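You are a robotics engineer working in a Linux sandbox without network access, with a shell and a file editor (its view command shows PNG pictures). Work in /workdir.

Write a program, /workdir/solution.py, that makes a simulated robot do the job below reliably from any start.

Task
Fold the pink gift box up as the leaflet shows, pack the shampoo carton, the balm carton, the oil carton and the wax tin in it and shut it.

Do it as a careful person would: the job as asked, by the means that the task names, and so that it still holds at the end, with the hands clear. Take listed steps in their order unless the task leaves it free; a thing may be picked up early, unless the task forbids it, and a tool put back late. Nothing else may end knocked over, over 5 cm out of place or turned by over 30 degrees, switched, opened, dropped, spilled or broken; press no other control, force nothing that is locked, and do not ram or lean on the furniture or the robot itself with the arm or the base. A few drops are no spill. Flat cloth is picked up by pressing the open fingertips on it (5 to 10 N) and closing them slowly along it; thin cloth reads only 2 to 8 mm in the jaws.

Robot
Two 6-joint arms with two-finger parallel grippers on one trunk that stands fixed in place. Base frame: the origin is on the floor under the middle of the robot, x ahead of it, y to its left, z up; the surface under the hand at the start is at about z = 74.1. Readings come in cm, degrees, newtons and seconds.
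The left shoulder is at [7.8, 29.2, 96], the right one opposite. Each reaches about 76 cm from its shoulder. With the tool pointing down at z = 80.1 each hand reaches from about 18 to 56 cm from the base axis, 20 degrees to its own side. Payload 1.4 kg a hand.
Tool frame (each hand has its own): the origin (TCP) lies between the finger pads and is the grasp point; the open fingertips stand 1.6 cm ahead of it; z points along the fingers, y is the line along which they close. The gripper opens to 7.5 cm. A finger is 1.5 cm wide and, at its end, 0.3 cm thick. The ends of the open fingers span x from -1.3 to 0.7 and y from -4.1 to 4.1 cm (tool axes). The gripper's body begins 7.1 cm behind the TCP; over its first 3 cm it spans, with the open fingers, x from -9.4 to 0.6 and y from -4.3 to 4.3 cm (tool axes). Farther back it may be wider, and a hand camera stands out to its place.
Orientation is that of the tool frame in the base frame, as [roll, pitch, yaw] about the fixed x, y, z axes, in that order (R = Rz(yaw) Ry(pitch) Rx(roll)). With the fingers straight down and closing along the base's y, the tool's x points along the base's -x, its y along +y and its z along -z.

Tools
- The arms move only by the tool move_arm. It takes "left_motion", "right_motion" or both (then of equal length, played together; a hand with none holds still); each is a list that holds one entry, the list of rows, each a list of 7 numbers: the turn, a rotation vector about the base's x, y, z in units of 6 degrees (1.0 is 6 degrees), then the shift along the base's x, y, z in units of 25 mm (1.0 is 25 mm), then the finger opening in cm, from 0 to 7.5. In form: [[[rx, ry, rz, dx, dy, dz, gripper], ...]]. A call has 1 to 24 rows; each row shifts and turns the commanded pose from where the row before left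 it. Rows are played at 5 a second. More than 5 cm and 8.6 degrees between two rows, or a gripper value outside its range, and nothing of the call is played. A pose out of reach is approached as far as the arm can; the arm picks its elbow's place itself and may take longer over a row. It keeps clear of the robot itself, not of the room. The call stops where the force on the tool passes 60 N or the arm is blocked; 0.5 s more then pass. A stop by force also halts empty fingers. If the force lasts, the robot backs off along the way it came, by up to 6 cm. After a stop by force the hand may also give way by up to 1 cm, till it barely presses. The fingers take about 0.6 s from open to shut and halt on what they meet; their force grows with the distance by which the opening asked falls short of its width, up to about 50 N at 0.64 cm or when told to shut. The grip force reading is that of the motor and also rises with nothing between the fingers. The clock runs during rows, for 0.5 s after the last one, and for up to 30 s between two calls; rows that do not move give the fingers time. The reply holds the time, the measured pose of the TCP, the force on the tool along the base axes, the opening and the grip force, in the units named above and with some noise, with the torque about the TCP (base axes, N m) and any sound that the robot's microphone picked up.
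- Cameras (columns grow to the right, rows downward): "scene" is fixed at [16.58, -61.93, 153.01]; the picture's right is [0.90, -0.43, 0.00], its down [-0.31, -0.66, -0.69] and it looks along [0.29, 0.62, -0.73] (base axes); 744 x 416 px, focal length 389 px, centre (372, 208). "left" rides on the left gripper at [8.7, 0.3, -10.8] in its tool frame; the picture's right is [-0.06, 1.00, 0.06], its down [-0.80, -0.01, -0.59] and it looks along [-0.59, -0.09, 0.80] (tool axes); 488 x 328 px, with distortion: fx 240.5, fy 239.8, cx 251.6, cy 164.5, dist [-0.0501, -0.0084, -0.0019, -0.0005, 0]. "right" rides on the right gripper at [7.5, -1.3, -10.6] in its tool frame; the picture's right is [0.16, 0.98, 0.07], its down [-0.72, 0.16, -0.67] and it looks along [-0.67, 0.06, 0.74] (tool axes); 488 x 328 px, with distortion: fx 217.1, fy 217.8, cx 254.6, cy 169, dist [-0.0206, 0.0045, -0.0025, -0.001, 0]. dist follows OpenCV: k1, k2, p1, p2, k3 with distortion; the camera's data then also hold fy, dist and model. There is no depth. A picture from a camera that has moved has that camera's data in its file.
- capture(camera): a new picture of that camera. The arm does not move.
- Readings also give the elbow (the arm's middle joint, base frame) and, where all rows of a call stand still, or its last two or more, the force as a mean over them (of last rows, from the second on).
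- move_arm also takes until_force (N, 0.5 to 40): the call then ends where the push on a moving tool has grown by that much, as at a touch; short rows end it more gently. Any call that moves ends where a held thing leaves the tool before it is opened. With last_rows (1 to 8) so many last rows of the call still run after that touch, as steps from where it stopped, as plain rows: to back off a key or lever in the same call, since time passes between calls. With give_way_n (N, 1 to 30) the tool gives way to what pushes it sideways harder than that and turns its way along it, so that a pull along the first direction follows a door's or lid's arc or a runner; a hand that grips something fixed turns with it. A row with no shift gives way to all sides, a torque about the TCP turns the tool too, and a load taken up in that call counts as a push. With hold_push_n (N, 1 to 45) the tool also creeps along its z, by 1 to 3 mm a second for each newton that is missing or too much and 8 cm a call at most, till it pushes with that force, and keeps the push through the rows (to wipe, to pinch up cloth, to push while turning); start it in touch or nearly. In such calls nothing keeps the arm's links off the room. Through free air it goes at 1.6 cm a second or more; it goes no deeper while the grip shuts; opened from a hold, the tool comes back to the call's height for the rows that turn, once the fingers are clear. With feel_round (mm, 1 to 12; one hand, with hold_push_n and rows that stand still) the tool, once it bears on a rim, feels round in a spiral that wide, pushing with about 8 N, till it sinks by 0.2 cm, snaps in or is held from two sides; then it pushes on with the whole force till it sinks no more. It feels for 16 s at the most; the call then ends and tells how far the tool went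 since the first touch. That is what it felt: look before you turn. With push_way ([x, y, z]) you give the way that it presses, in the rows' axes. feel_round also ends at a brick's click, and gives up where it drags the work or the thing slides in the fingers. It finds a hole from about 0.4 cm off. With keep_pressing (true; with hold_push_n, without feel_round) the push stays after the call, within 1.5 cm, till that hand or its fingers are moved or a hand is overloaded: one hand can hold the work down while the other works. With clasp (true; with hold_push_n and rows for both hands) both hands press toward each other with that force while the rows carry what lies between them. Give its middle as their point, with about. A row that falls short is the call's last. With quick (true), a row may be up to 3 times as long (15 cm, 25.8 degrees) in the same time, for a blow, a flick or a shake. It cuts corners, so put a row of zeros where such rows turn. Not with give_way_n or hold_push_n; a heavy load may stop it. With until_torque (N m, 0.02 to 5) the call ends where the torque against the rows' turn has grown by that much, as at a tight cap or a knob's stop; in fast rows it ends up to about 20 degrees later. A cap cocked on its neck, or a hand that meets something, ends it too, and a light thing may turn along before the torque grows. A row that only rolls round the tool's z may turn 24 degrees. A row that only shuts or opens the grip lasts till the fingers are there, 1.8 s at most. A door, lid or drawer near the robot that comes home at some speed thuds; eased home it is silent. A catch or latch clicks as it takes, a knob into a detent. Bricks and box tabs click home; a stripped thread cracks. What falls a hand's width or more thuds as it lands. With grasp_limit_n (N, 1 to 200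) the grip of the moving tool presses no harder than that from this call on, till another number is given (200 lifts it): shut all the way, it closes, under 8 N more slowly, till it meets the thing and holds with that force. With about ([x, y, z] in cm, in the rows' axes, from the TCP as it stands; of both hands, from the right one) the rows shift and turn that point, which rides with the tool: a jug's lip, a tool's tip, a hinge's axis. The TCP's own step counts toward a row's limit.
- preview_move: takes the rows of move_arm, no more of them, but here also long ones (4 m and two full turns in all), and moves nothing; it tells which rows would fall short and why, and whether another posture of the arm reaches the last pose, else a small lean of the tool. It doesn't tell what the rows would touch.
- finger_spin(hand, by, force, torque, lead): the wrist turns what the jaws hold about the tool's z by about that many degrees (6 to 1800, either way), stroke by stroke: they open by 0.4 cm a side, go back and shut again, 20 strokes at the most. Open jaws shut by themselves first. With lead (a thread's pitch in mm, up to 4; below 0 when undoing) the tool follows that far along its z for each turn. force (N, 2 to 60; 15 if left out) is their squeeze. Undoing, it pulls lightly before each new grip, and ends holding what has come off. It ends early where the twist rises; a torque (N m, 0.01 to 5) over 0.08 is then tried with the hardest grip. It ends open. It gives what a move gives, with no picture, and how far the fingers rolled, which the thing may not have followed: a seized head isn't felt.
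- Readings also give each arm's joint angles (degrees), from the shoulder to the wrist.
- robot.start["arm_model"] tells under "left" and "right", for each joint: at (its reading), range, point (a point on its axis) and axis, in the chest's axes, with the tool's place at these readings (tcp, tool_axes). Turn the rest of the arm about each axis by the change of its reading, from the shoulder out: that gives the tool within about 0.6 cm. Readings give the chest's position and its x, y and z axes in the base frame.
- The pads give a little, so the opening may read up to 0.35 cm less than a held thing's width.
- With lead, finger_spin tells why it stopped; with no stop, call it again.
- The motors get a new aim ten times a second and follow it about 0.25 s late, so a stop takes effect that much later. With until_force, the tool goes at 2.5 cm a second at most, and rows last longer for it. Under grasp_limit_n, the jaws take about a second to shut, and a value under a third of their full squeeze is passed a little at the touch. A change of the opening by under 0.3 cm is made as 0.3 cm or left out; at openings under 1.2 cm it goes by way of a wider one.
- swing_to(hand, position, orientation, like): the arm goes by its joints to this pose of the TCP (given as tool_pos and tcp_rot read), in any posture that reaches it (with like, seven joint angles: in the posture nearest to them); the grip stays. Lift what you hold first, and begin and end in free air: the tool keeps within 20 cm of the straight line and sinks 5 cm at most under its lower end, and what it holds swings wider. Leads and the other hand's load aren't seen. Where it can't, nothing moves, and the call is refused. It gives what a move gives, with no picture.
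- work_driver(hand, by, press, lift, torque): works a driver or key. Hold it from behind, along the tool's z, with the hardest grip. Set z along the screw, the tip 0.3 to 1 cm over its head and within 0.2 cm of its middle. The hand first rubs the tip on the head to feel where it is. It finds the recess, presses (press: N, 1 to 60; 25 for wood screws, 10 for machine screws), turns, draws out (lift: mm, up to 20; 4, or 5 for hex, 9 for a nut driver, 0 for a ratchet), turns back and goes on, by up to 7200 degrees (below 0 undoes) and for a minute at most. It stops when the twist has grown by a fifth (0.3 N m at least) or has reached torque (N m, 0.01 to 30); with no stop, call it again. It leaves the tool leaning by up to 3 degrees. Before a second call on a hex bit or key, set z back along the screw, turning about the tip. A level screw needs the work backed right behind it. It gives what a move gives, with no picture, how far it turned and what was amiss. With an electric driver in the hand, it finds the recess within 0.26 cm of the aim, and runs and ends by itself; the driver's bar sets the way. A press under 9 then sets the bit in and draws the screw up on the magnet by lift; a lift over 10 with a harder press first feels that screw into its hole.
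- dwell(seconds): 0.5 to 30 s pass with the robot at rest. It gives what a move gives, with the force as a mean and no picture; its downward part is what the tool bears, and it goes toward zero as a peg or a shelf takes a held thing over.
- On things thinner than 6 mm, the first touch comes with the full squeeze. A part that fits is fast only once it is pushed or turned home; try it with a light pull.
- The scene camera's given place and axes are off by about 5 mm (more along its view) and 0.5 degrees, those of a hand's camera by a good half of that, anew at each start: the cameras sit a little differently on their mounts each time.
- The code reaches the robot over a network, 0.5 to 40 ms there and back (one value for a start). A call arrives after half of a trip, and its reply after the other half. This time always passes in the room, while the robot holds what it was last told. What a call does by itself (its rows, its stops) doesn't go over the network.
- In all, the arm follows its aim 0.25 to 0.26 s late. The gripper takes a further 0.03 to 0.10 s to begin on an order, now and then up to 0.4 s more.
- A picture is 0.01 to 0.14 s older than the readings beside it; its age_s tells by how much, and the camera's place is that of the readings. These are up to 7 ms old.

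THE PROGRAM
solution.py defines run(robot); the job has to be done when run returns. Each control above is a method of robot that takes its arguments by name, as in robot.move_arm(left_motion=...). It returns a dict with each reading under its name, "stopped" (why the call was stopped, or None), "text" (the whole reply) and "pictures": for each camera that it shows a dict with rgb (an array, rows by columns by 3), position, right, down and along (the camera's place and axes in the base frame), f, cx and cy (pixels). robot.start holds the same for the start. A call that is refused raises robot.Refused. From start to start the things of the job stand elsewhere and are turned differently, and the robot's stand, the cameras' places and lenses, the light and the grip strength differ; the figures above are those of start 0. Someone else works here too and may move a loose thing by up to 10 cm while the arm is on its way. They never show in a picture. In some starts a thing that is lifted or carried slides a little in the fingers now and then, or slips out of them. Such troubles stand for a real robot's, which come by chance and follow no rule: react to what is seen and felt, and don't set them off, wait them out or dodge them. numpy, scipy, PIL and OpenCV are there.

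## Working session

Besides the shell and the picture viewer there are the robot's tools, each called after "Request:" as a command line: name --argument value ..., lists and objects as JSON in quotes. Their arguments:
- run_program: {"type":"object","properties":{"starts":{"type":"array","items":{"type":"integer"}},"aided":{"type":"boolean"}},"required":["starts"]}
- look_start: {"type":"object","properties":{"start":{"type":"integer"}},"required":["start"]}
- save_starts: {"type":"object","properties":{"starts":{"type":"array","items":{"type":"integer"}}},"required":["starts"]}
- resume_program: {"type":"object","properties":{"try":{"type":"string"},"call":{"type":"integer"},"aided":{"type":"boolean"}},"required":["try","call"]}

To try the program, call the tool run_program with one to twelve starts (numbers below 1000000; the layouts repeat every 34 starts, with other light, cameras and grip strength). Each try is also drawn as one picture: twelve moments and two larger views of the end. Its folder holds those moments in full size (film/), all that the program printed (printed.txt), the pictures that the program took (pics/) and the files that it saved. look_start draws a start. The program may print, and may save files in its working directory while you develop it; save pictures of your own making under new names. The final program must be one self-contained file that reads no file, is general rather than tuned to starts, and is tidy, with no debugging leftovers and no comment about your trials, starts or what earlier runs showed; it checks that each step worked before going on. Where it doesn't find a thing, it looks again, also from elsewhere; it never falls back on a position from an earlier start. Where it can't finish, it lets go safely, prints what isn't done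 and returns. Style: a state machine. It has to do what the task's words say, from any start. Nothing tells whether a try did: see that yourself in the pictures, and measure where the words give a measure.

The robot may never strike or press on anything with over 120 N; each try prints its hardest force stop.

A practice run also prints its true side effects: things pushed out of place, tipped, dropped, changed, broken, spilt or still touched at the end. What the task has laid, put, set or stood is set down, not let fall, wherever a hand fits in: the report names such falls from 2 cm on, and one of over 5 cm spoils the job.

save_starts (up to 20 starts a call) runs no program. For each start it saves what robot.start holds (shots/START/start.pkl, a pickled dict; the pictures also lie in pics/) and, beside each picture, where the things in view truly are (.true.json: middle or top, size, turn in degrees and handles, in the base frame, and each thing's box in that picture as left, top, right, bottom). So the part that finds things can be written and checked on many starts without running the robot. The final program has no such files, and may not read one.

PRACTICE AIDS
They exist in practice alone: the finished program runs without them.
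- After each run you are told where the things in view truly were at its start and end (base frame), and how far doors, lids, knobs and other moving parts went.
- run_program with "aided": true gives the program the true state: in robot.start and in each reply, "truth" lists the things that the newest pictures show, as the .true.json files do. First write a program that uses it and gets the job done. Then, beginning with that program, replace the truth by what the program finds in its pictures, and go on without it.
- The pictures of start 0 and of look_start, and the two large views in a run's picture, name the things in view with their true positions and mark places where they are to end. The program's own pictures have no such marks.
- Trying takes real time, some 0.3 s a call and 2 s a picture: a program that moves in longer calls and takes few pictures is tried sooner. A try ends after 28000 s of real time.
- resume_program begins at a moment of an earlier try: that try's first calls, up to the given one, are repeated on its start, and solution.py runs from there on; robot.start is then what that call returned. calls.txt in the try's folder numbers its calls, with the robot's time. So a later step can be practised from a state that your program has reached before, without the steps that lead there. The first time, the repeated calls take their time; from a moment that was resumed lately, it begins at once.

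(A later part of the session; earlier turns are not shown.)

```bash
cd /workdir && cat src/h_job.py src/i_run.py
```

```text
# ---------------------------------------------------------------- the job

FRONT_RANGES = {"front": (0, 96), "rim&inner": (0, 92)}
LID_RANGES = {"back": (0, 92), "lid": (0, 96)}
TUCKS = (("flap", 110, 50, 45), ("wing+", 178, 89, 83), ("wing-", 178, 89, 83))   # bent over to, to stay at, at least


def ears_of(side):
    return "front ear" + side[-1], "back ear" + side[-1]


class Job(Folder):
    """The steps of the job. Each looks what is left to do, does it and checks it, or raises a Setback."""

    unsure = frozenset()   # the creases on which work was broken off

    def survey(self):
        """Finds the blank, the table's edge and the goods, and measures the arms' errors against the blank."""
        world = self.world
        views = [self.picture(camera) for camera in CAMERAS]
        if world.find_box(views, np.arange(-180, 180, 4)) < 0.45 or world.observe(views, {}) < 0.6:
            self.park()
            raise Setback("the blank is not in view")
        for hand, (turn, height) in itertools.product(HANDS, ((-40, 13), (20, 9), (-90, 9))):
            place = (np.clip(world.x[0] - 7, 33, 38), 9 * SIDE[hand], world.x[2] + height)
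            self.alone(hand, Step(tool_at(rot(EZ, turn * SIDE[hand]) @ DOWN, place), 3.0))
            views.append(self.picture(hand))
            world.sight_fingers(views[-1], self.arms[hand].width)
            world.observe(views[-1:], {})
        self.park()
        world.find_table(views + self.look())
        self.seek_goods(KINDS, views)

    def crease(self, stance, top, goal, least):
        """Works a flap over in pinches, each up to the top angle, till it stays at the goal or gains no more."""
        world, name, place = self.world, stance.crease, self.world.x[:2].copy()
        if name in self.unsure:
            self.doubts = {name: (0, 102)}
            self.gauge(stance)
        self.unsure |= {name}
        for _ in range(14):
            before = world.angle(name)
            self.doubts = {name: (0, 36 if before < 7 else min(goal + 36, 102))}
            if name in SIDES and before > 50:
                self.doubts = {name: (32, 96), "&".join(ears_of(name)): (-52, 0)}
            if before >= goal:
                break
            if norm(world.x[:2] - place) > 3.5:
                raise Setback("the box has crept away")
            if before < 7:
                self.crack(stance, flap_length(name), 2.7)
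                self.gauge(stance)
                self.count_slip(world.angle(name) < 4)
            else:
                self.ratchet(stance, flap_length(name), top)
                self.gauge(stance)
            if least < world.angle(name) < before + 1.5:
                break
        if world.angle(name) < least:
            raise Setback(f"the {name.strip('+-')} does not stay up")
        self.unsure -= {name}

    def fold_sides(self):
        """Folds up the sides, first the one that the hands can best get at."""
        for _ in range(4):
            names = [name for name in SIDES if name in self.unsure
                     or self.world.angle(name) < 78 and max(map(self.world.angle, ears_of(name))) < 35]
            if not names:
                return
            stance, = self.arrange(lambda: max((self.best(self.flap_options(name, (0, -3, 3, -6, 6))) for name in names),
                                               key=lambda plan: plan[0]), 7, -2)
            self.alone(stance.hand, stance.step(flap_length(stance.crease) - 7, 0, 0, WIDE, INNER))
            self.look_again()
            self.crease(stance, 172, 86, 78)
            self.lift(stance.hand)
        if min(map(self.world.angle, SIDES)) < 74:
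            raise Setback("a side does not stay up")

    def fold_ears(self):
        for name in ears_of("side+") + ears_of("side-"):
            self.doubts = {name: (-60, 102)}
            for _ in range(4):
                if self.world.angle(name) >= 84:
                    break
                stance, hold = self.ear_stance(name)
                self.take_hold(hold, stance.hand, stance.poke(-42), 15)
                if self.world.angle(name) < 35:
                    self.poke_ear(stance)
                    self.lift(stance.hand)
                    self.inspect()
                if self.world.angle(name) > 15:
                    self.turn_ear(stance, 178)
                    self.lift(stance.hand)
                self.release(hold)
                self.inspect()
            if self.world.angle(name) < 78:
                raise Setback("an ear does not stay in")

    def fold_front(self):
        world, self.doubts = self.world, FRONT_RANGES
        if not self.tabs_clicked() and world.angle("front") < 80:
            if world.angle("front") + self.front_roll() < 18:
                stance, = self.arrange(lambda: self.best(self.flap_options("rim", (0, -1.5, 1.5), 5.07, False)))
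                self.alone(stance.hand, stance.step(-2, 0, 0, WIDE, INNER))
                self.crack(stance, 5.07, 3.4)
                self.gauge(stance)
                self.count_slip(world.angle("front") + self.front_roll() < 4)
                self.lift(stance.hand)
            stance, hold = self.front_stance()
            outside = stance.scoop(11, 0).raised(11)
            self.take_hold(hold, stance.hand, stance.step(2, 11, 0, 3), 26)
            self.gauge(stance, outside)
            if self.front_roll() < 42 or world.angle("front") < 8:
                self.scoop_front(stance)
                self.curl_front(stance)
                self.gauge(stance, outside)
            if self.front_roll() < 38 or world.angle("front") < 6:
                raise Setback("the front wall did not come up")
            self.roll_front(stance)
            self.seat_front(stance)
            self.lift(stance.hand)
            self.release(hold)
            self.inspect()
        for x, most in ((0, 22), (-4, 26), (4, 30)):
            if not self.tabs_clicked() and world.angle("front") >= 80:
                self.press_tabs(x, most)
        if not self.tabs_clicked():
            raise Setback("the tabs have not clicked home")
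        self.doubts = {}
        for name, angle in {"front": 89.5, "rim": 80, "inner": 99}.items():
            world.expect(name, angle)
        for name in (*SIDES, "front ear+", "front ear-"):
            world.expect(name, 89.3)

    def raise_back(self):
        world = self.world
        if world.angle("flap") < 18 or "flap" in self.unsure:
            stance, = self.arrange(lambda: self.best(self.flap_options("flap", (0, -3, 3), whole=False)))
            self.alone(stance.hand, stance.step(-3, 0, 0, WIDE, INNER))
            self.crease(stance, 55, 18, 18)
            self.lift(stance.hand)

        def plan():
            raised = panel_blocks(world.poses(changes={"back": 90, "lid": 30}))
            return self.choose(self.lid_options(23.6, 0), self.holds([(x, y) for x in (0, -3, 3) for y in (-3, -4.2)], raised[5:7], grip=3.0))

        stance, hold = self.arrange(plan, 7, -7.5)
        arm, self.doubts = self.arms[stance.hand], LID_RANGES
        self.take_hold(hold, stance.hand, stance.heave(26.6, 0), 14)
        self.raise_lid(stance, "flap", 32)
        stood = world.angle("back") > 70
        arm.go(stance.heave(8.8, 76), stance.heave(14, 56), stance.heave(22, 40), stance.heave(28, 25))
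        self.inspect()
        self.lift(stance.hand)
        self.release(hold)
        self.inspect()
        if not stood:
            raise Setback("the back wall did not come up")

    def fold_tucks(self):
        """The wings must stand by themselves to pass the sides. The flap is to keep its spring, which holds the lid."""
        world = self.world

        def holds():
            return self.rim_holds((0, -4, 4), 12) if world.packed else self.holds([(x, y) for x in (0, -3, 3) for y in (-3, 0)])

        if world.packed and world.angle("lid") > 30:
            return
        for name, top, goal, least in TUCKS:
            if world.packed:
                self.doubts = {name: (0, 130)}
                self.overlook()
            if world.angle(name) < least or name in self.unsure:
                stance, hold = self.arrange(lambda: self.choose(self.flap_options(name, (0, -2, 2)), holds()))
                self.take_hold(hold, stance.hand, self.on_lid(stance, world.angle("back")), 12)
                self.bear_down(stance)
                self.crease(stance, top, goal, least)
                world.expect("back", 25, 5)
                self.lift(stance.hand)
                self.release(hold)
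                self.doubts = LID_RANGES
                self.inspect()

    def unpacked(self):
        return [name for name in KINDS if name not in self.world.packed]

    def pack(self):
        world = self.world
        for name in self.unpacked():
            for _ in range(3):
                self.seek_goods([name])
                if name not in world.goods:
                    raise Setback(f"the {name} is not in view")
                good = world.goods[name]
                if self.best(self.grasps(good, 1.6))[0] > -4:
                    break
                self.draw_near(good)
            else:
                raise Setback(f"the {name} can't be taken")

            def plan():
                pairs = itertools.product(self.grasps(world.goods.get(name, good), 1.6), self.grasps(self.slot(good)[0], 0))
                return max(((self.comfort(a[0]) + self.comfort(b[0] + 1) - a[1], a[4], b[4]) for a, b in pairs
                            if (a[4].hand, a[4].lean) == (b[4].hand, b[4].lean) and b[0] > 0.1),
                           key=lambda pair: pair[0], default=(-np.inf, None, None))

            take, put = self.arrange(plan, 8)
            self.pick(world.goods.get(name, good), take)
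            self.stow(put)
        for name, (side, sign) in itertools.product(KINDS, (("side+", 1), ("side-", -1))):
            x, y, _ = max(world.packed[name].corners(), key=lambda corner: sign * corner[0])
            if sign * x > 7.9 and self.lid_angle() < 15:   # it lies in the way of the lid's wing
                self.spread(side, (y + world.packed[name].place()[1]) / 2)

    def lid_angle(self):
        return self.world.angle("back") + self.world.angle("lid") - 90

    def shut(self):
        """One hand stops the box at its front while the other brings the lid down; then the first tucks the flap in."""
        world, self.doubts = self.world, LID_RANGES

        def plan(along):   # the hands face each other, or they would turn the box
            fronts = self.rank([(cost + 0.3 * abs(along), s.hand, [
                s.stop(0.6, 0.2), s.stop(4, 10), s.step(-1.5, 7, -40, 0.2, INNER), s.flush(0, 12)], s)
                for cost, s in self.stances("front", [-along], (-12, 4, 20, 35))], self.loose(), self.standing("back"))
            return self.choose(self.lid_options(20, 90, [along]), fronts)

        back, front = self.arrange(lambda: max(map(plan, (0, -2, 2)), key=lambda pair: pair[0]), 13.5, -7.5)
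        self.travel(**{back.hand: self.over(back.heave(26, 0)), front.hand: front.stop(4, 8)})
        self.look_again()
        if self.lid_angle() < 73:
            self.swing_lid(back, front)
            self.tuck_flap(back, front)
        self.press_flush(self.arms[back.hand], front.as_aimed(self.arms[front.hand]))
        if not self.is_shut():
            raise Setback("the lid does not stay shut")

    def swing_lid(self, back, front):
        """Stands the back wall up and brings the lid over the box, which the other hand keeps from sliding."""
        pusher, tucker = self.arms[back.hand], self.arms[front.hand]
        tucker.settle(front.stop(1.5, 1))
        tucker.go(front.stop(0.6, 0.6), front.stop(0.6, 0.2, 6))
        self.raise_lid(back, "lid", 28.16)
        if self.world.angle("back") < 75:
            raise Setback("the back wall did not come up")
        for name in ("back ear+", "back ear-"):
            self.world.expect(name, 91)
        pusher.go(back.heave(8.8, 80), back.heave(8.8, 56), back.heave(12.2, 56), speed=0.8)
        pusher.go(*[back.heave(12.2, angle, 1.5) for angle in (75, 92, 105)],
                  *[back.lower(angle, 2.2) for angle in (40, 48, 56, 66)], speed=0.5)
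        tucker.relax()
        tucker.glide(front.stop(3.5, 2), front.stop(4, 9))

    def is_shut(self):
        return self.lid_angle() > 84

    def set_ajar(self, back, aim):
        """Lowers the lid till its flap hangs just over the rim, and tells at what angle the hand aims for that."""
        pusher = self.arms[back.hand]
        for _ in range(4):
            self.world.loosen_box(0.6, 2)
            self.look_again(doubts={"back": (88, 88), "lid": (30, 85)})
            if abs(self.lid_angle() - 66) < 3:
                break
            aim += np.clip(0.9 * (66 - self.lid_angle()), -8, 8)
            pusher.go(back.as_aimed(pusher).lower(aim, 2.2), speed=0.4)
        if abs(self.lid_angle() - 66) > 7:
            raise Setback("the lid does not come down")
        return aim

    def bend_flap(self, back, front, aim, lower):
        """One hand braces the lid's hinge while the other bends the flap in. Tells the lid's angle and the two forces."""
        world, pusher, tucker = self.world, self.arms[back.hand], self.arms[front.hand]
        tucker.settle(front.tuck(self.lid_angle(), world.angle("flap") - 10).raised(1.2))
        self.look([front.hand])
        lid, push, spare, lag = self.lid_angle() + lower, 1.0, 2.5, 0.0
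        tucker.settle(front.tuck(lid, world.angle("flap") - 15))
        for bends in ((*np.linspace(world.angle("flap"), 104, 5)[1:], 104), (104, 104)):
            back, front = back.as_aimed(pusher), front.as_aimed(tucker)
            for flap in bends:
                step = front.tuck(lid, flap, push)
                tucker.go(step.raised(-lag)._replace(force=step.force), speed=0.4)
                lag = np.clip(lag + 0.7 * tucker.miss(step)[2], 0, 1)
                push = np.clip(push + 3 * tucker.miss(step) @ front.frame()[:3, 0] + (flap < 100), 1, 11)
                spare = np.clip(spare - 3 * pusher.miss(back.lower(aim)) @ back.frame()[:3, 0], 2, 8)
                pusher.go(back.lower(aim, 0.7, max(push - spare, 0)))
            world.loosen_box(0.4, 1)
            world.expect("lid", world.angle("lid"), 4)
            self.look_again(doubts={"flap": (40, 120)})
        return lid, push, max(push - spare, 0)

    def tuck_flap(self, back, front):
        """Bends the flap in, anew from another place on it if the finger slid off, and draws it down into the box."""
        world, pusher, tucker = self.world, self.arms[back.hand], self.arms[front.hand]
        aim, rest = 66, world.angle("flap")
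        for lower in (1.5, 3, 0):
            aim = self.set_ajar(back, aim)
            lid, push, brace = self.bend_flap(back, front, aim, lower)
            back, front = back.as_aimed(pusher), front.as_aimed(tucker)
            if world.angle("flap") >= 85:
                break
            tucker.go(front.tuck(lid, 90, push / 2), speed=0.4)
            pusher.go(back.lower(aim, 2.2), speed=0.4)
            tucker.glide(front.tuck(lid, 80), front.tuck(lid, rest - 25), front.stop(4, 9), speed=0.6)
            world.expect("flap", rest, 4)
        else:
            raise Setback("the flap does not bend in")
        for angle in np.linspace(lid, 78, 4)[1:]:
            tucker.go(front.tuck(angle, 107, push, 1), speed=0.4)
            pusher.go(back.lower(aim + angle - lid, 2.2, brace * (angle < 78)), speed=0.3)
        if tucker.miss(front.tuck(78, 107))[2] > 0.9:   # the flap's edge stands on the rim
            tucker.go(front.tuck(72, 118, push + 1), front.tuck(78, 112, push + 1, 1), speed=0.3)
        tucker.go(front.tuck(75, 92), front.tuck(74, 50), speed=0.4)
        pusher.go(back.lower(max(aim, 66) + 19, 4), speed=0.3)

    def press_flush(self, pusher, front):
        """Presses the lid home with one finger, till the other one bears on the rim."""
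        world, tucker = self.world, self.arms[front.hand]
        tucker.glide(front.stop(1.5, 11), front.flush(5.5))
        world.loosen_box(0.6, 2)
        world.expect("flap", 90)
        self.look(doubts={"lid": (70, 92)})
        tucker.settle(front.flush(1.5 + LID * cos(self.lid_angle())))
        tucker.go(front.flush(1), front.flush(0, 10), speed=0.4, rest=1)
        pusher.relax()
        pusher.glide(*[pusher.here()._replace(grip=WIDE).raised(rise) for rise in (0.4, 5)], speed=0.5)
        tucker.relax()
        self.lift(front.hand)
        world.loosen_box(0.6, 2)
        self.inspect()

    def clear_up(self):
        self.park()
        self.look(doubts=LID_RANGES)

    def recover(self):
        """Lets go gently, clears the hands, and looks how things stand."""
        for arm in self.arms.values():
            arm.relax()
        for arm in self.arms.values():
            if arm.carried and arm.width > arm.carried.size[1] - 0.9:
                self.set_down(arm)
            arm.carried = None
            arm.go(arm.here()._replace(grip=min(arm.width + 3.5, WIDE)), speed=0.5, grasp_limit_n=200)
        for hand in sorted(HANDS, key=lambda hand: -self.arms[hand].place()[2, 3]):
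            self.lift(hand)
        self.park()
        self.world.loosen_box(1.5, 4)
        self.look(doubts=LID_RANGES if self.world.angle("back") > 3 else self.doubts)
        if self.doubts:
            views = self.overlook()
            for side in SIDES if self.world.match < 0.7 and not self.tabs_clicked() else ():
                self.world.update(views, {side: (0, 96)})
        self.seek_goods(self.unpacked())


# ---------------------------------------------------------------- the state machine

class State(enum.Enum):
    """The states in their order: what each is for, its step, and how often that may be tried."""
    SURVEY = ("find the blank", Job.survey, 3)
    SIDES = ("fold up the sides", Job.fold_sides, 10)
    EARS = ("turn in the ears", Job.fold_ears, 5)
    FRONT = ("roll the front wall over and click its tabs home", Job.fold_front, 8)
    BACK = ("fold up the back wall", Job.raise_back, 6)
    TUCKS = ("fold the wings and the flap", Job.fold_tucks, 8)
    PACK = ("pack the goods", Job.pack, 10)
    SHUT = ("shut the lid", Job.shut, 5)
    CLEAR = ("take the hands clear", Job.clear_up, 3)
    DONE = ("", None, 0)

    def __init__(self, purpose, step, tries):
        self.purpose, self.step, self.tries = purpose, step, tries

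    def onward(self):
        """This state and those after it."""
        return list(State)[list(State).index(self):]


RETREAT = {State.EARS: State.SIDES, State.SHUT: State.TUCKS}   # after a setback, what is checked again first


def attempt(job, step):
    """Takes a step, and tells whether it worked."""
    try:
        step(job)
        return True
    except (Setback, job.robot.Refused) as trouble:
        print("Setback:", trouble)
        return False


def work(job, state):
    failures = dict.fromkeys(State, 0)
    while state is not State.DONE and failures[state] < state.tries:
        if not attempt(job, state.step):
            failures[state] += 1
            any(attempt(job, Job.recover) for _ in range(3))
            if failures[state] < state.tries:
                state = RETREAT.get(state, state)
        elif state is State.CLEAR and not job.is_shut():
            state = State.SHUT
            failures[state] += 1
        else:
            state = state.onward()[1]
    return state


def run(robot):
    left = work(Job(robot), State.SURVEY).onward()[:-1]
    print("Not done: " + "; ".join(state.purpose for state in left) if left else "The box is folded, packed and shut.")
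```

```bash
cd /workdir && cat src/e_rig.py
```

```text
# ---------------------------------------------------------------- moving

class Setback(Exception):
    """A step went wrong and may be tried again."""


class Step(namedtuple("Step", "T grip force point", defaults=((0, 0, 0), pad()))):
    """A true tool pose and an opening, with the force that this point of the tool is to exert there."""

    def raised(self, height):
        return Step(pose(p=(0, 0, height)) @ self.T, self.grip, point=self.point)

    def load(self, hand, q, most=17):
        """By how much the soft joints must be commanded beyond q to give that force; from most cm on they would count as blocked."""
        if not np.any(self.force):
            return np.zeros(6)
        (axes, points), T = joint_axes(hand, q), fk(hand, q)
        load = (np.cross(apply(T, self.point) - points, self.force) * axes).sum(1) / 100 / STIFFNESS
        return load * min(most / norm((fk(hand, q + load) - T)[:3, 3]), 1)


class Arm:
    def __init__(self, robot, hand, world):
        self.robot, self.hand, self.world = robot, hand, world
        self.sag, self.way = np.zeros(6), np.zeros(6)
        self.take(robot.start)
        self.grip = float(np.clip(self.width, 0, WIDE))
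        self.halt()
        self.mate, self.clicks = None, 0
        self.adrift = False   # whether the robot's command may differ from self.command
        self.carried = None   # the good in the jaws, in the tool's frame

    @staticmethod
    def pose_read(reply, hand):
        return pose(Rotation.from_euler("xyz", reply[hand + "_tcp_rot"], degrees=True).as_matrix(),
                    reply[hand + "_tool_pos"])

    def take(self, reply):
        self.read = ik(self.hand, self.pose_read(reply, self.hand))
        self.angles = reply[self.hand + "_joint angles"]
        self.width = reply[self.hand + "_grip_width"]
        self.squeeze = reply[self.hand + "_gripper_force"]
        self.force = np.array(reply[self.hand + "_ft_force"], float)

    def bend(self):
        return GEAR_GIVE * (self.read - self.command)

    def error(self):
        return self.world.joint_error(self.hand, self.read)

    def joints(self):
        return self.read + self.bend() + self.error()

    def tool(self, q):
        return self.world.base(self.hand) @ fk(self.hand, q)

    def postures(self, *poses):
        back = inv(self.world.base(self.hand))
        return np.array([ik(self.hand, back @ T) for T in poses])

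    def cover(self, q, grip):
        return apply(self.world.base(self.hand), ball_places(self.hand, q, grip))

    def place(self):
        return self.tool(self.joints())

    def aimed(self):
        return self.tool(self.aim + self.error())

    def balls(self):
        return self.cover(self.joints(), self.width)

    def here(self):
        return Step(self.place(), self.grip)

    def carry(self, good):
        """Notes how the good sits in the jaws, which centre it between them."""
        good = good.moved(inv(self.place()))
        self.carried = good.moved(pose(p=-good.place()[1] * EY))

    def orders_to(self, step, speed):
        """Commanded joints and openings that lead straight to the step, at most speed cm apart."""
        start, load, grip = self.aimed(), self.load, self.grip
        turn = rotvec(step.T[:3, :3] @ start[:3, :3].T)
        shift = apply(step.T, step.point) - apply(start, step.point)
        goal, = self.postures(step.T)
        more = step.load(self.hand, goal) - load
        n = int(max(norm(shift) / speed, (norm(turn) + norm(more)) / min(3 + 2 * speed, 7),
                    abs(step.grip - grip) / (2 * speed), abs(goal - self.error() - self.aim)[2] / (2.5 + 3 * speed))) + 1
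        orders = []
        for t in np.arange(1, n + 1) / n:
            R = cv2.Rodrigues(np.radians(t * turn))[0] @ start[:3, :3]
            q, = self.postures(tool_at(R, apply(start, step.point) + t * shift, step.point))
            aim = q - self.world.joint_error(self.hand, q)
            self.way = np.clip(self.way + (aim - self.aim) / 0.15, -1, 1)
            self.aim, self.load, self.grip = aim, load + t * more, grip + t * (step.grip - grip)
            command = aim + (1 + GEAR_GIVE) * self.load - self.sag + STICTION * self.way
            orders.append((np.clip(command, JOINT_LOW - 1, JOINT_HIGH + 1), float(np.clip(self.grip, 0, WIDE))))
        return orders

    def play(self, orders, **options):
        """Plays as many orders as one call takes, and returns those that are left."""
        rows, played = [], [(self.command, self.grip)]
        while orders:
            (before, after), (command, grip) = fk(self.hand, [self.command, orders[0][0]]), orders[0]
            turn, shift = rotvec(after[:3, :3] @ before[:3, :3].T), after[:3, 3] - before[:3, 3]
            n = int(max(norm(turn) / 8.4, norm(shift) / 4.8)) + 1
            if len(rows) + n > 24:
                break
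            rows += [[*(turn / 6 / n).tolist(), *(shift / 2.5 / n).tolist(), grip]] * n
            played += [(between, grip) for between in np.linspace(self.command, command, n + 1)[1:]]
            self.command, orders = command, orders[1:]
        reply = self.robot.move_arm(**{self.hand + "_motion": [rows]}, **options)
        self.take(reply)
        self.clicks += reply["text"].count("click")
        if reply["stopped"]:
            return self.after_stop(reply, played) + orders
        short = re.search(r"row (\d+): .*?short by ([\d.]+) cm and ([\d.]+) deg", reply["text"])
        return self.after_shortfall(played, int(short[1]), float(short[2]), float(short[3])) + orders if short else orders

    def after_stop(self, reply, played):
        """The rows still to play, if the call ended only because the card left the jaws."""
        self.mate.take(reply)
        self.adrift = self.mate.adrift = True
        card_left = re.search(r"row (\d+).*left the tool", reply["text"])
        if card_left and not self.carried:
            self.command = self.read
            self.mate.resume()
            return played[int(card_left[1]):]
        self.halt()
        self.mate.halt()
        raise Setback(f"the {self.hand} arm was stopped")

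    def after_shortfall(self, played, row, cm, degrees):
        """The rows still to play after one that fell short by a little, and so ended the call."""
        (before, _), (after, _) = played[row - 1:row + 1]
        length = norm(np.diff(fk(self.hand, [before, after])[:, :3, 3], axis=0)[0])
        self.command, self.adrift = after + (before - after) * min(cm / (length + 0.01), 1), True
        if cm > 1 or degrees > 6:
            self.aim, self.load = self.read, np.zeros(6)
            raise Setback(f"the {self.hand} arm fell short")
        return played[row + 1:]

    def halt(self):
        """After a stop, an arm is commanded to about where it is."""
        self.command, self.aim, self.load = self.read, self.read, np.zeros(6)

    def resume(self):
        """Takes up the command that the other arm's stop has ended."""
        command, self.command = self.command, self.read
        self.play([(command, self.grip)])

    def realign(self):
        """Rows only add to the robot's command, which a stop leaves uncertain. A swing in free air sets it outright."""
        T = fk(self.hand, self.aim)
        with suppress(self.robot.Refused):
            self.take(self.robot.swing_to(hand=self.hand, position=T[:3, 3].tolist(), like=list(self.angles),
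                                          orientation=Rotation.from_matrix(T[:3, :3]).as_euler("xyz", degrees=True).tolist()))
            self.command, self.sag, self.adrift = self.aim, np.zeros(6), False

    def go(self, *steps, speed=1.0, rest=0, **options):
        read, load = self.read, self.load
        orders = [order for step in steps for order in self.orders_to(step, speed)]
        orders += orders[-1:] * rest
        while orders:
            orders = self.play(orders, **options)
        self.world.arm_moved(self.hand, max(abs(self.read - read) + 8 * abs(self.load - load)), self.load)

    def glide(self, *steps, speed=3.0, **options):
        """A move that ends in free air, and so shows how far the joints sag."""
        self.go(*steps, speed=speed, rest=1, **options)
        if self.adrift:
            self.realign()
        self.sag += np.clip(0.7 * (self.read - self.aim), -0.7, 0.7)

    def relax(self):
        """Stops pushing, where the hand is."""
        self.go(self.here(), speed=0.6)

    def nip(self):
        """Sets an opening a little under the present one; the gripper ignores an order that differs too little from the last."""
        self.grip = self.width - 0.3 if abs(self.width - 0.3 - self.grip) > 0.31 else self.grip - 0.31

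    def miss(self, step):
        return apply(self.place(), step.point) - apply(step.T, step.point)

    def settle(self, step, speed=1.5):
        if joint_margin(self.postures(step.T)[0] - self.error()) < -12:
            raise Setback(f"the {self.hand} arm can't reach there")
        for _ in range(3):
            self.glide(step, speed=speed)
            if norm(self.miss(step)) < 0.15:
                break

    def follow(self, steps, push, most, stride=0.8):
        """Pushes along closely spaced steps, as hard as it takes up to a limit; tells whether it got to the end."""
        places = np.array([apply(step.T, step.point) for step in steps])
        ways = np.gradient(places, axis=0)
        along = np.append(0, np.cumsum(norm(np.diff(places, axis=0))))
        done, stalls = 0.0, 0
        while done < along[-1] - 0.5 * stride and stalls < 3:
            i = min(np.searchsorted(along, done + stride), len(steps) - 1)
            self.go(steps[i]._replace(force=steps[i].force + push * unit(ways[i])), speed=0.5)
            got = along[np.argmin([norm(self.miss(step)) for step in steps])]
            push = np.clip(push + 2.5 * (along[i] - got), 0, most)
            stalls, done = stalls + (push == most and got < done + 0.1), got
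        return stalls < 3


class Rig:
    """Both arms and the cameras, and the room they have."""

    def __init__(self, robot):
        self.robot = robot
        self.world = World({hand: inv(Arm.pose_read(robot.start, hand)) @ View(hand, robot.start["pictures"][hand]).T
                            for hand in HANDS})
        self.arms = {hand: Arm(robot, hand, self.world) for hand in HANDS}
        for hand in HANDS:
            self.arms[hand].mate = self.arms[OTHER[hand]]
        self.gains = dict.fromkeys(CAMERAS, 1)
        self.doubts = {}   # the ranges of the creases that are being worked on
        for camera in CAMERAS:
            view = self.view_of(camera, robot.start)
            self.gains[camera] = view.grey_gains(self.world.eye(view), self.world.x[2])

    def picture(self, camera):
        return self.view_of(camera, self.robot.capture(camera=camera))

    def view_of(self, camera, reply):
        view = View(camera, reply["pictures"][camera], self.gains[camera])
        if camera in HANDS:
            arm = self.arms[camera]
            view.read = arm.read = ik(camera, view.T @ inv(self.world.mounts[camera]))
            view.bend = arm.bend()
        eye = self.world.eye(view)
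        for hand, arm in self.arms.items():
            view.hide_balls(eye, arm.balls(), RADII + (0.1 if hand == camera else 0.7))
            if camera == "scene":
                base, _, elbow = frames(hand, arm.joints())[:3, :3, 3]
                view.hide_balls(eye, np.vstack([np.linspace(base, elbow, 7), base - 6 * EZ]), [5] * 8)
        return view

    def goods_about(self, but=None):
        world = self.world
        goods = [*world.goods.values(), *(good.moved(world.box()) for good in world.packed.values())]
        return [good for good in goods if good.name != but]

    def inspect(self, cameras=CAMERAS, earlier=()):
        """A look that finds out anew how the creases stand that are being worked on."""
        return self.look(cameras, self.doubts, earlier)

    def look(self, cameras=CAMERAS, doubts=None, earlier=()):
        """Updates the box from new pictures; doubts gives the range of each crease whose angle is not known."""
        views = [self.picture(camera) for camera in cameras]
        carried = [arm.carried.moved(arm.place()) for arm in self.arms.values() if arm.carried]
        masks = {view: view.free.copy() for view in (*earlier, *views)}
        for view, good in itertools.product(masks, self.goods_about() + carried):
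            if good.name not in self.world.packed or self.world.angle("lid") < 45:
                view.hide(view.project(self.world.eye(view), good._replace(size=good.size + (1, 1, 0)).corners()))
        self.world.update(list(masks), doubts or {})
        for view, mask in masks.items():
            view.free = mask
        return views

    def standing(self, but=None):
        """Blocks for the goods and for the panels that rise from the table, but for one and what it carries."""
        poses = {name: T for name, T in self.world.poses().items() if but not in lineage(name)}
        blocks = [block for block in panel_blocks(poses) if top_of(block) > self.world.x[2] + 1]
        return blocks + [good.block() for good in self.goods_about(but)]

    def loose(self):
        """Blocks for the loose goods, with a margin around them."""
        return [good._replace(size=good.size + (2, 2, 0)).block() for good in self.world.goods.values()]

    def inland(self, points):
        """How far behind the table's near edge these points lie."""
        return apply(inv(self.world.table), points)[..., 0]

    def off_leaflet(self, points):
        """How far these points are from the space behind the blank where the leaflet stands."""
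        inland, aside, height = np.moveaxis(apply(inv(self.world.table), points) - self.world.x[2] * EZ, -1, 0)
        return np.maximum(self.world.depth + 0.25 * height - inland, abs(aside) - 26)

    def room(self, hand, steps, blocks=(), handled=(), beyond=0):
        """The least room (cm) that these steps leave to the joints' ends and to all around; and the arm's balls.

        The fingers may touch the handled blocks, and the arm may go so far beyond the border of the leaflet's space.
        """
        arm = self.arms[hand]
        q = arm.postures(*[step.T for step in steps])
        room = joint_margin(q - arm.error()).min() / 3
        if room < -3:
            return room, None
        loads = np.array([step.load(hand, posture, 21) for step, posture in zip(steps, q)])
        grips, pressing = np.array([step.grip for step in steps]), abs(loads).max(1) > 3
        balls, sprung = arm.cover(q, grips), arm.cover(q + loads, grips)
        swept, height = np.concatenate([balls, sprung[pressing]]), balls[..., 2] - self.world.x[2]
        gaps = [room, joint_margin(q + loads - arm.error()) / 3, (21.5 - norm(sprung - balls)[:, 1]) / 2,
                (q[:, 2] - JOINT_LOW[2] - 12 * pressing) / 3,
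                (swept[..., 0] - RADII - np.interp(swept[..., 2], (90, 100), (16, 14)))[:, BALLS[:, 0] == 6],
                (height - RADII)[:, ~BLADE], self.off_leaflet(balls) + beyond - RADII]
        gaps += [self.inland(apply(step.T, step.point)) - 1 for step in steps if step.force[2] < -10]
        gaps += [block_distance(balls, *block) - RADII + 1 for block in blocks]
        gaps += [(block_distance(balls, *block) - RADII)[:, ~BLADE] + 1 for block in handled]
        return min(np.min(gap) for gap in gaps), swept

    @staticmethod
    def apart(balls, others):
        """The room between two arms, over any number of postures of each."""
        a, b = balls.reshape(-1, 3), others.reshape(-1, 3)
        return (cdist(a, b) - np.resize(RADII, len(a))[:, None] - np.resize(RADII, len(b))).min() - 3

    def rank(self, options, *around):
        """Options (cost, hand, steps, payload) as (room, cost, hand, balls, payload), the best first."""
        ranked = [(*self.room(hand, steps, *around), cost, hand, payload) for cost, hand, steps, payload in options]
        ranked = [(room, cost, hand, balls, payload) for room, balls, cost, hand, payload in ranked if room > -1]
        return sorted(ranked, key=lambda option: option[1] - self.comfort(option[0]))

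    @staticmethod
    def comfort(room):
        return -6 * np.exp(-room)

    def best(self, ranked):
        """The best of the ranked options, and how good it is."""
        return (self.comfort(ranked[0][0]) - ranked[0][1], ranked[0][4]) if ranked else (-np.inf, None)

    def choose(self, works, holds):
        """The best pair of ranked options that go with each other, and how good it is."""
        best = (-np.inf, None, None)
        for room, cost, hand, balls, work in works:
            for room2, cost2, hand2, balls2, hold in holds:
                score = self.comfort(room) + self.comfort(room2) - cost - cost2
                if score <= best[0]:
                    break
                if hand2 != hand:
                    score += self.comfort(self.apart(balls, balls2) / 2)
                    best = max(best, (score, work, hold), key=lambda pair: pair[0])
        return best

    def over(self, step):
        """The step, lifted clear of all that stands on the table."""
        step = step.raised(max(self.world.x[2] + WALL + 2.8 - apply(step.T, pad())[2], 0))
        balls = BALLS[BALLS[:, 0] == 6]
        places = apply(step.T, balls[:, 1:4] + np.outer(balls[:, 5], EY) * step.grip / 2)
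        places = np.vstack([places] + [arm.carried.moved(step.T).corners() for arm in self.arms.values() if arm.carried])
        lifts, radii = np.arange(0, 20.0), np.pad(balls[:, 4], (0, len(places) - len(balls)))
        close = [(block_distance(places + lifts[:, None, None] * EZ, *block) - radii).min(1) < 2 for block in self.standing()]
        return step.raised(max(lifts[np.any(close, 0)], default=-1) + 1 if close else 0)

    def parked(self, hand):
        return Step(pose(DOWN, (32, 36 * SIDE[hand], self.world.x[2] + 19)), self.arms[hand].grip)

    def route(self, hand, start, goal):
        """Steps from one pose to another by the joints, never sinking below the lower end, and over all in between."""
        arm = self.arms[hand]
        a, b = arm.postures(start.T, goal.T)
        shares = np.linspace(0, 1, 3 * int(abs(b - a).max() / 12) + 4)
        steps = [Step(arm.tool(a + t * (b - a)), start.grip + t * (goal.grip - start.grip)) for t in shares]
        heights, clear = np.transpose([(apply(step.T, pad())[2], apply(self.over(step).T, pad())[2]) for step in steps])
        rises = np.maximum(maximum_filter1d(clear * (clear > heights + 0.3), 5), np.maximum(heights, min(heights[[0, -1]]))) - heights
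        path = [step.raised(rise) for step, rise in zip(steps[::3], rises[::3])]
        return path[int(rises[0] < 0.5):] + [steps[-1]] * int(rises[-1] > 0.01)

    def travel(self, **goals):
        """Brings the hands to these steps in free air, one at a time, by the shortest way with room."""
        blocks, best = self.standing(), (-np.inf, [])
        for parks in ((), ("left",), ("right",), HANDS, HANDS[::-1]):
            for order in itertools.permutations(goals) if set(parks) <= set(goals) else ():
                now, legs, room = {hand: arm.here() for hand, arm in self.arms.items()}, [], np.inf
                for hand, goal in [(hand, self.parked(hand)) for hand in parks] + [(hand, goals[hand]) for hand in order]:
                    steps, still, mate = self.route(hand, now[hand], goal), now[OTHER[hand]], self.arms[OTHER[hand]]
                    free, balls = self.room(hand, steps, blocks)
                    if balls is not None:
                        free = min(free, self.apart(balls, mate.cover(mate.postures(still.T)[0], still.grip)) / 2)
                    room, now[hand] = min(room, free), goal
                    legs.append((hand, steps))
                score = self.comfort(room) - 0.1 * sum(len(steps) for _, steps in legs)
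                if score > best[0]:
                    best = (score, legs)
        for hand, steps in best[1]:
            if len(steps) > 1 or not np.allclose(steps[0].T, self.arms[hand].place(), atol=0.05, rtol=0.02):
                self.arms[hand].adrift |= abs(self.arms[hand].sag).max() > 0.8
                self.arms[hand].glide(*steps, speed=4.0)

    def park(self):
        self.travel(**{hand: self.parked(hand) for hand in HANDS})

    def overlook(self):
        """Looks at the box with the hands at the chest, where they hide least of it, and from over its two ends."""
        (x, y, z), views = self.world.x[:3], []
        for place in ((27, 0, z + 22), (min(x, 38), y + 4, z + 17)):
            self.travel(**{hand: self.over(Step(pose(DOWN, place + 16 * SIDE[hand] * EY), 0.5)) for hand in HANDS})
            views += [self.picture(camera) for camera in CAMERAS]
        self.inspect((), views)
        return views

    def alone(self, hand, step):
        """Brings one hand over the step, with the other out of the way."""
        self.travel(**{OTHER[hand]: self.parked(OTHER[hand]), hand: self.over(step)})

    def lift(self, *hands):
        """Takes the hands straight up, leaning them back where the arm could not follow else."""
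        for hand in hands:
            arm = self.arms[hand]
            here, axis = arm.here(), joint_axes(hand, arm.read)[0][1]
            ups = [self.over(here._replace(T=tool_at(rot(axis, -lean) @ here.T[:3, :3], apply(here.T, pad()))))
                   for lean in (0, 10, 20, 35, -15)]
            arm.glide(max(ups, key=lambda up: min(joint_margin(arm.postures(up.T)[0] - arm.error()), 2)), speed=2.0)
```

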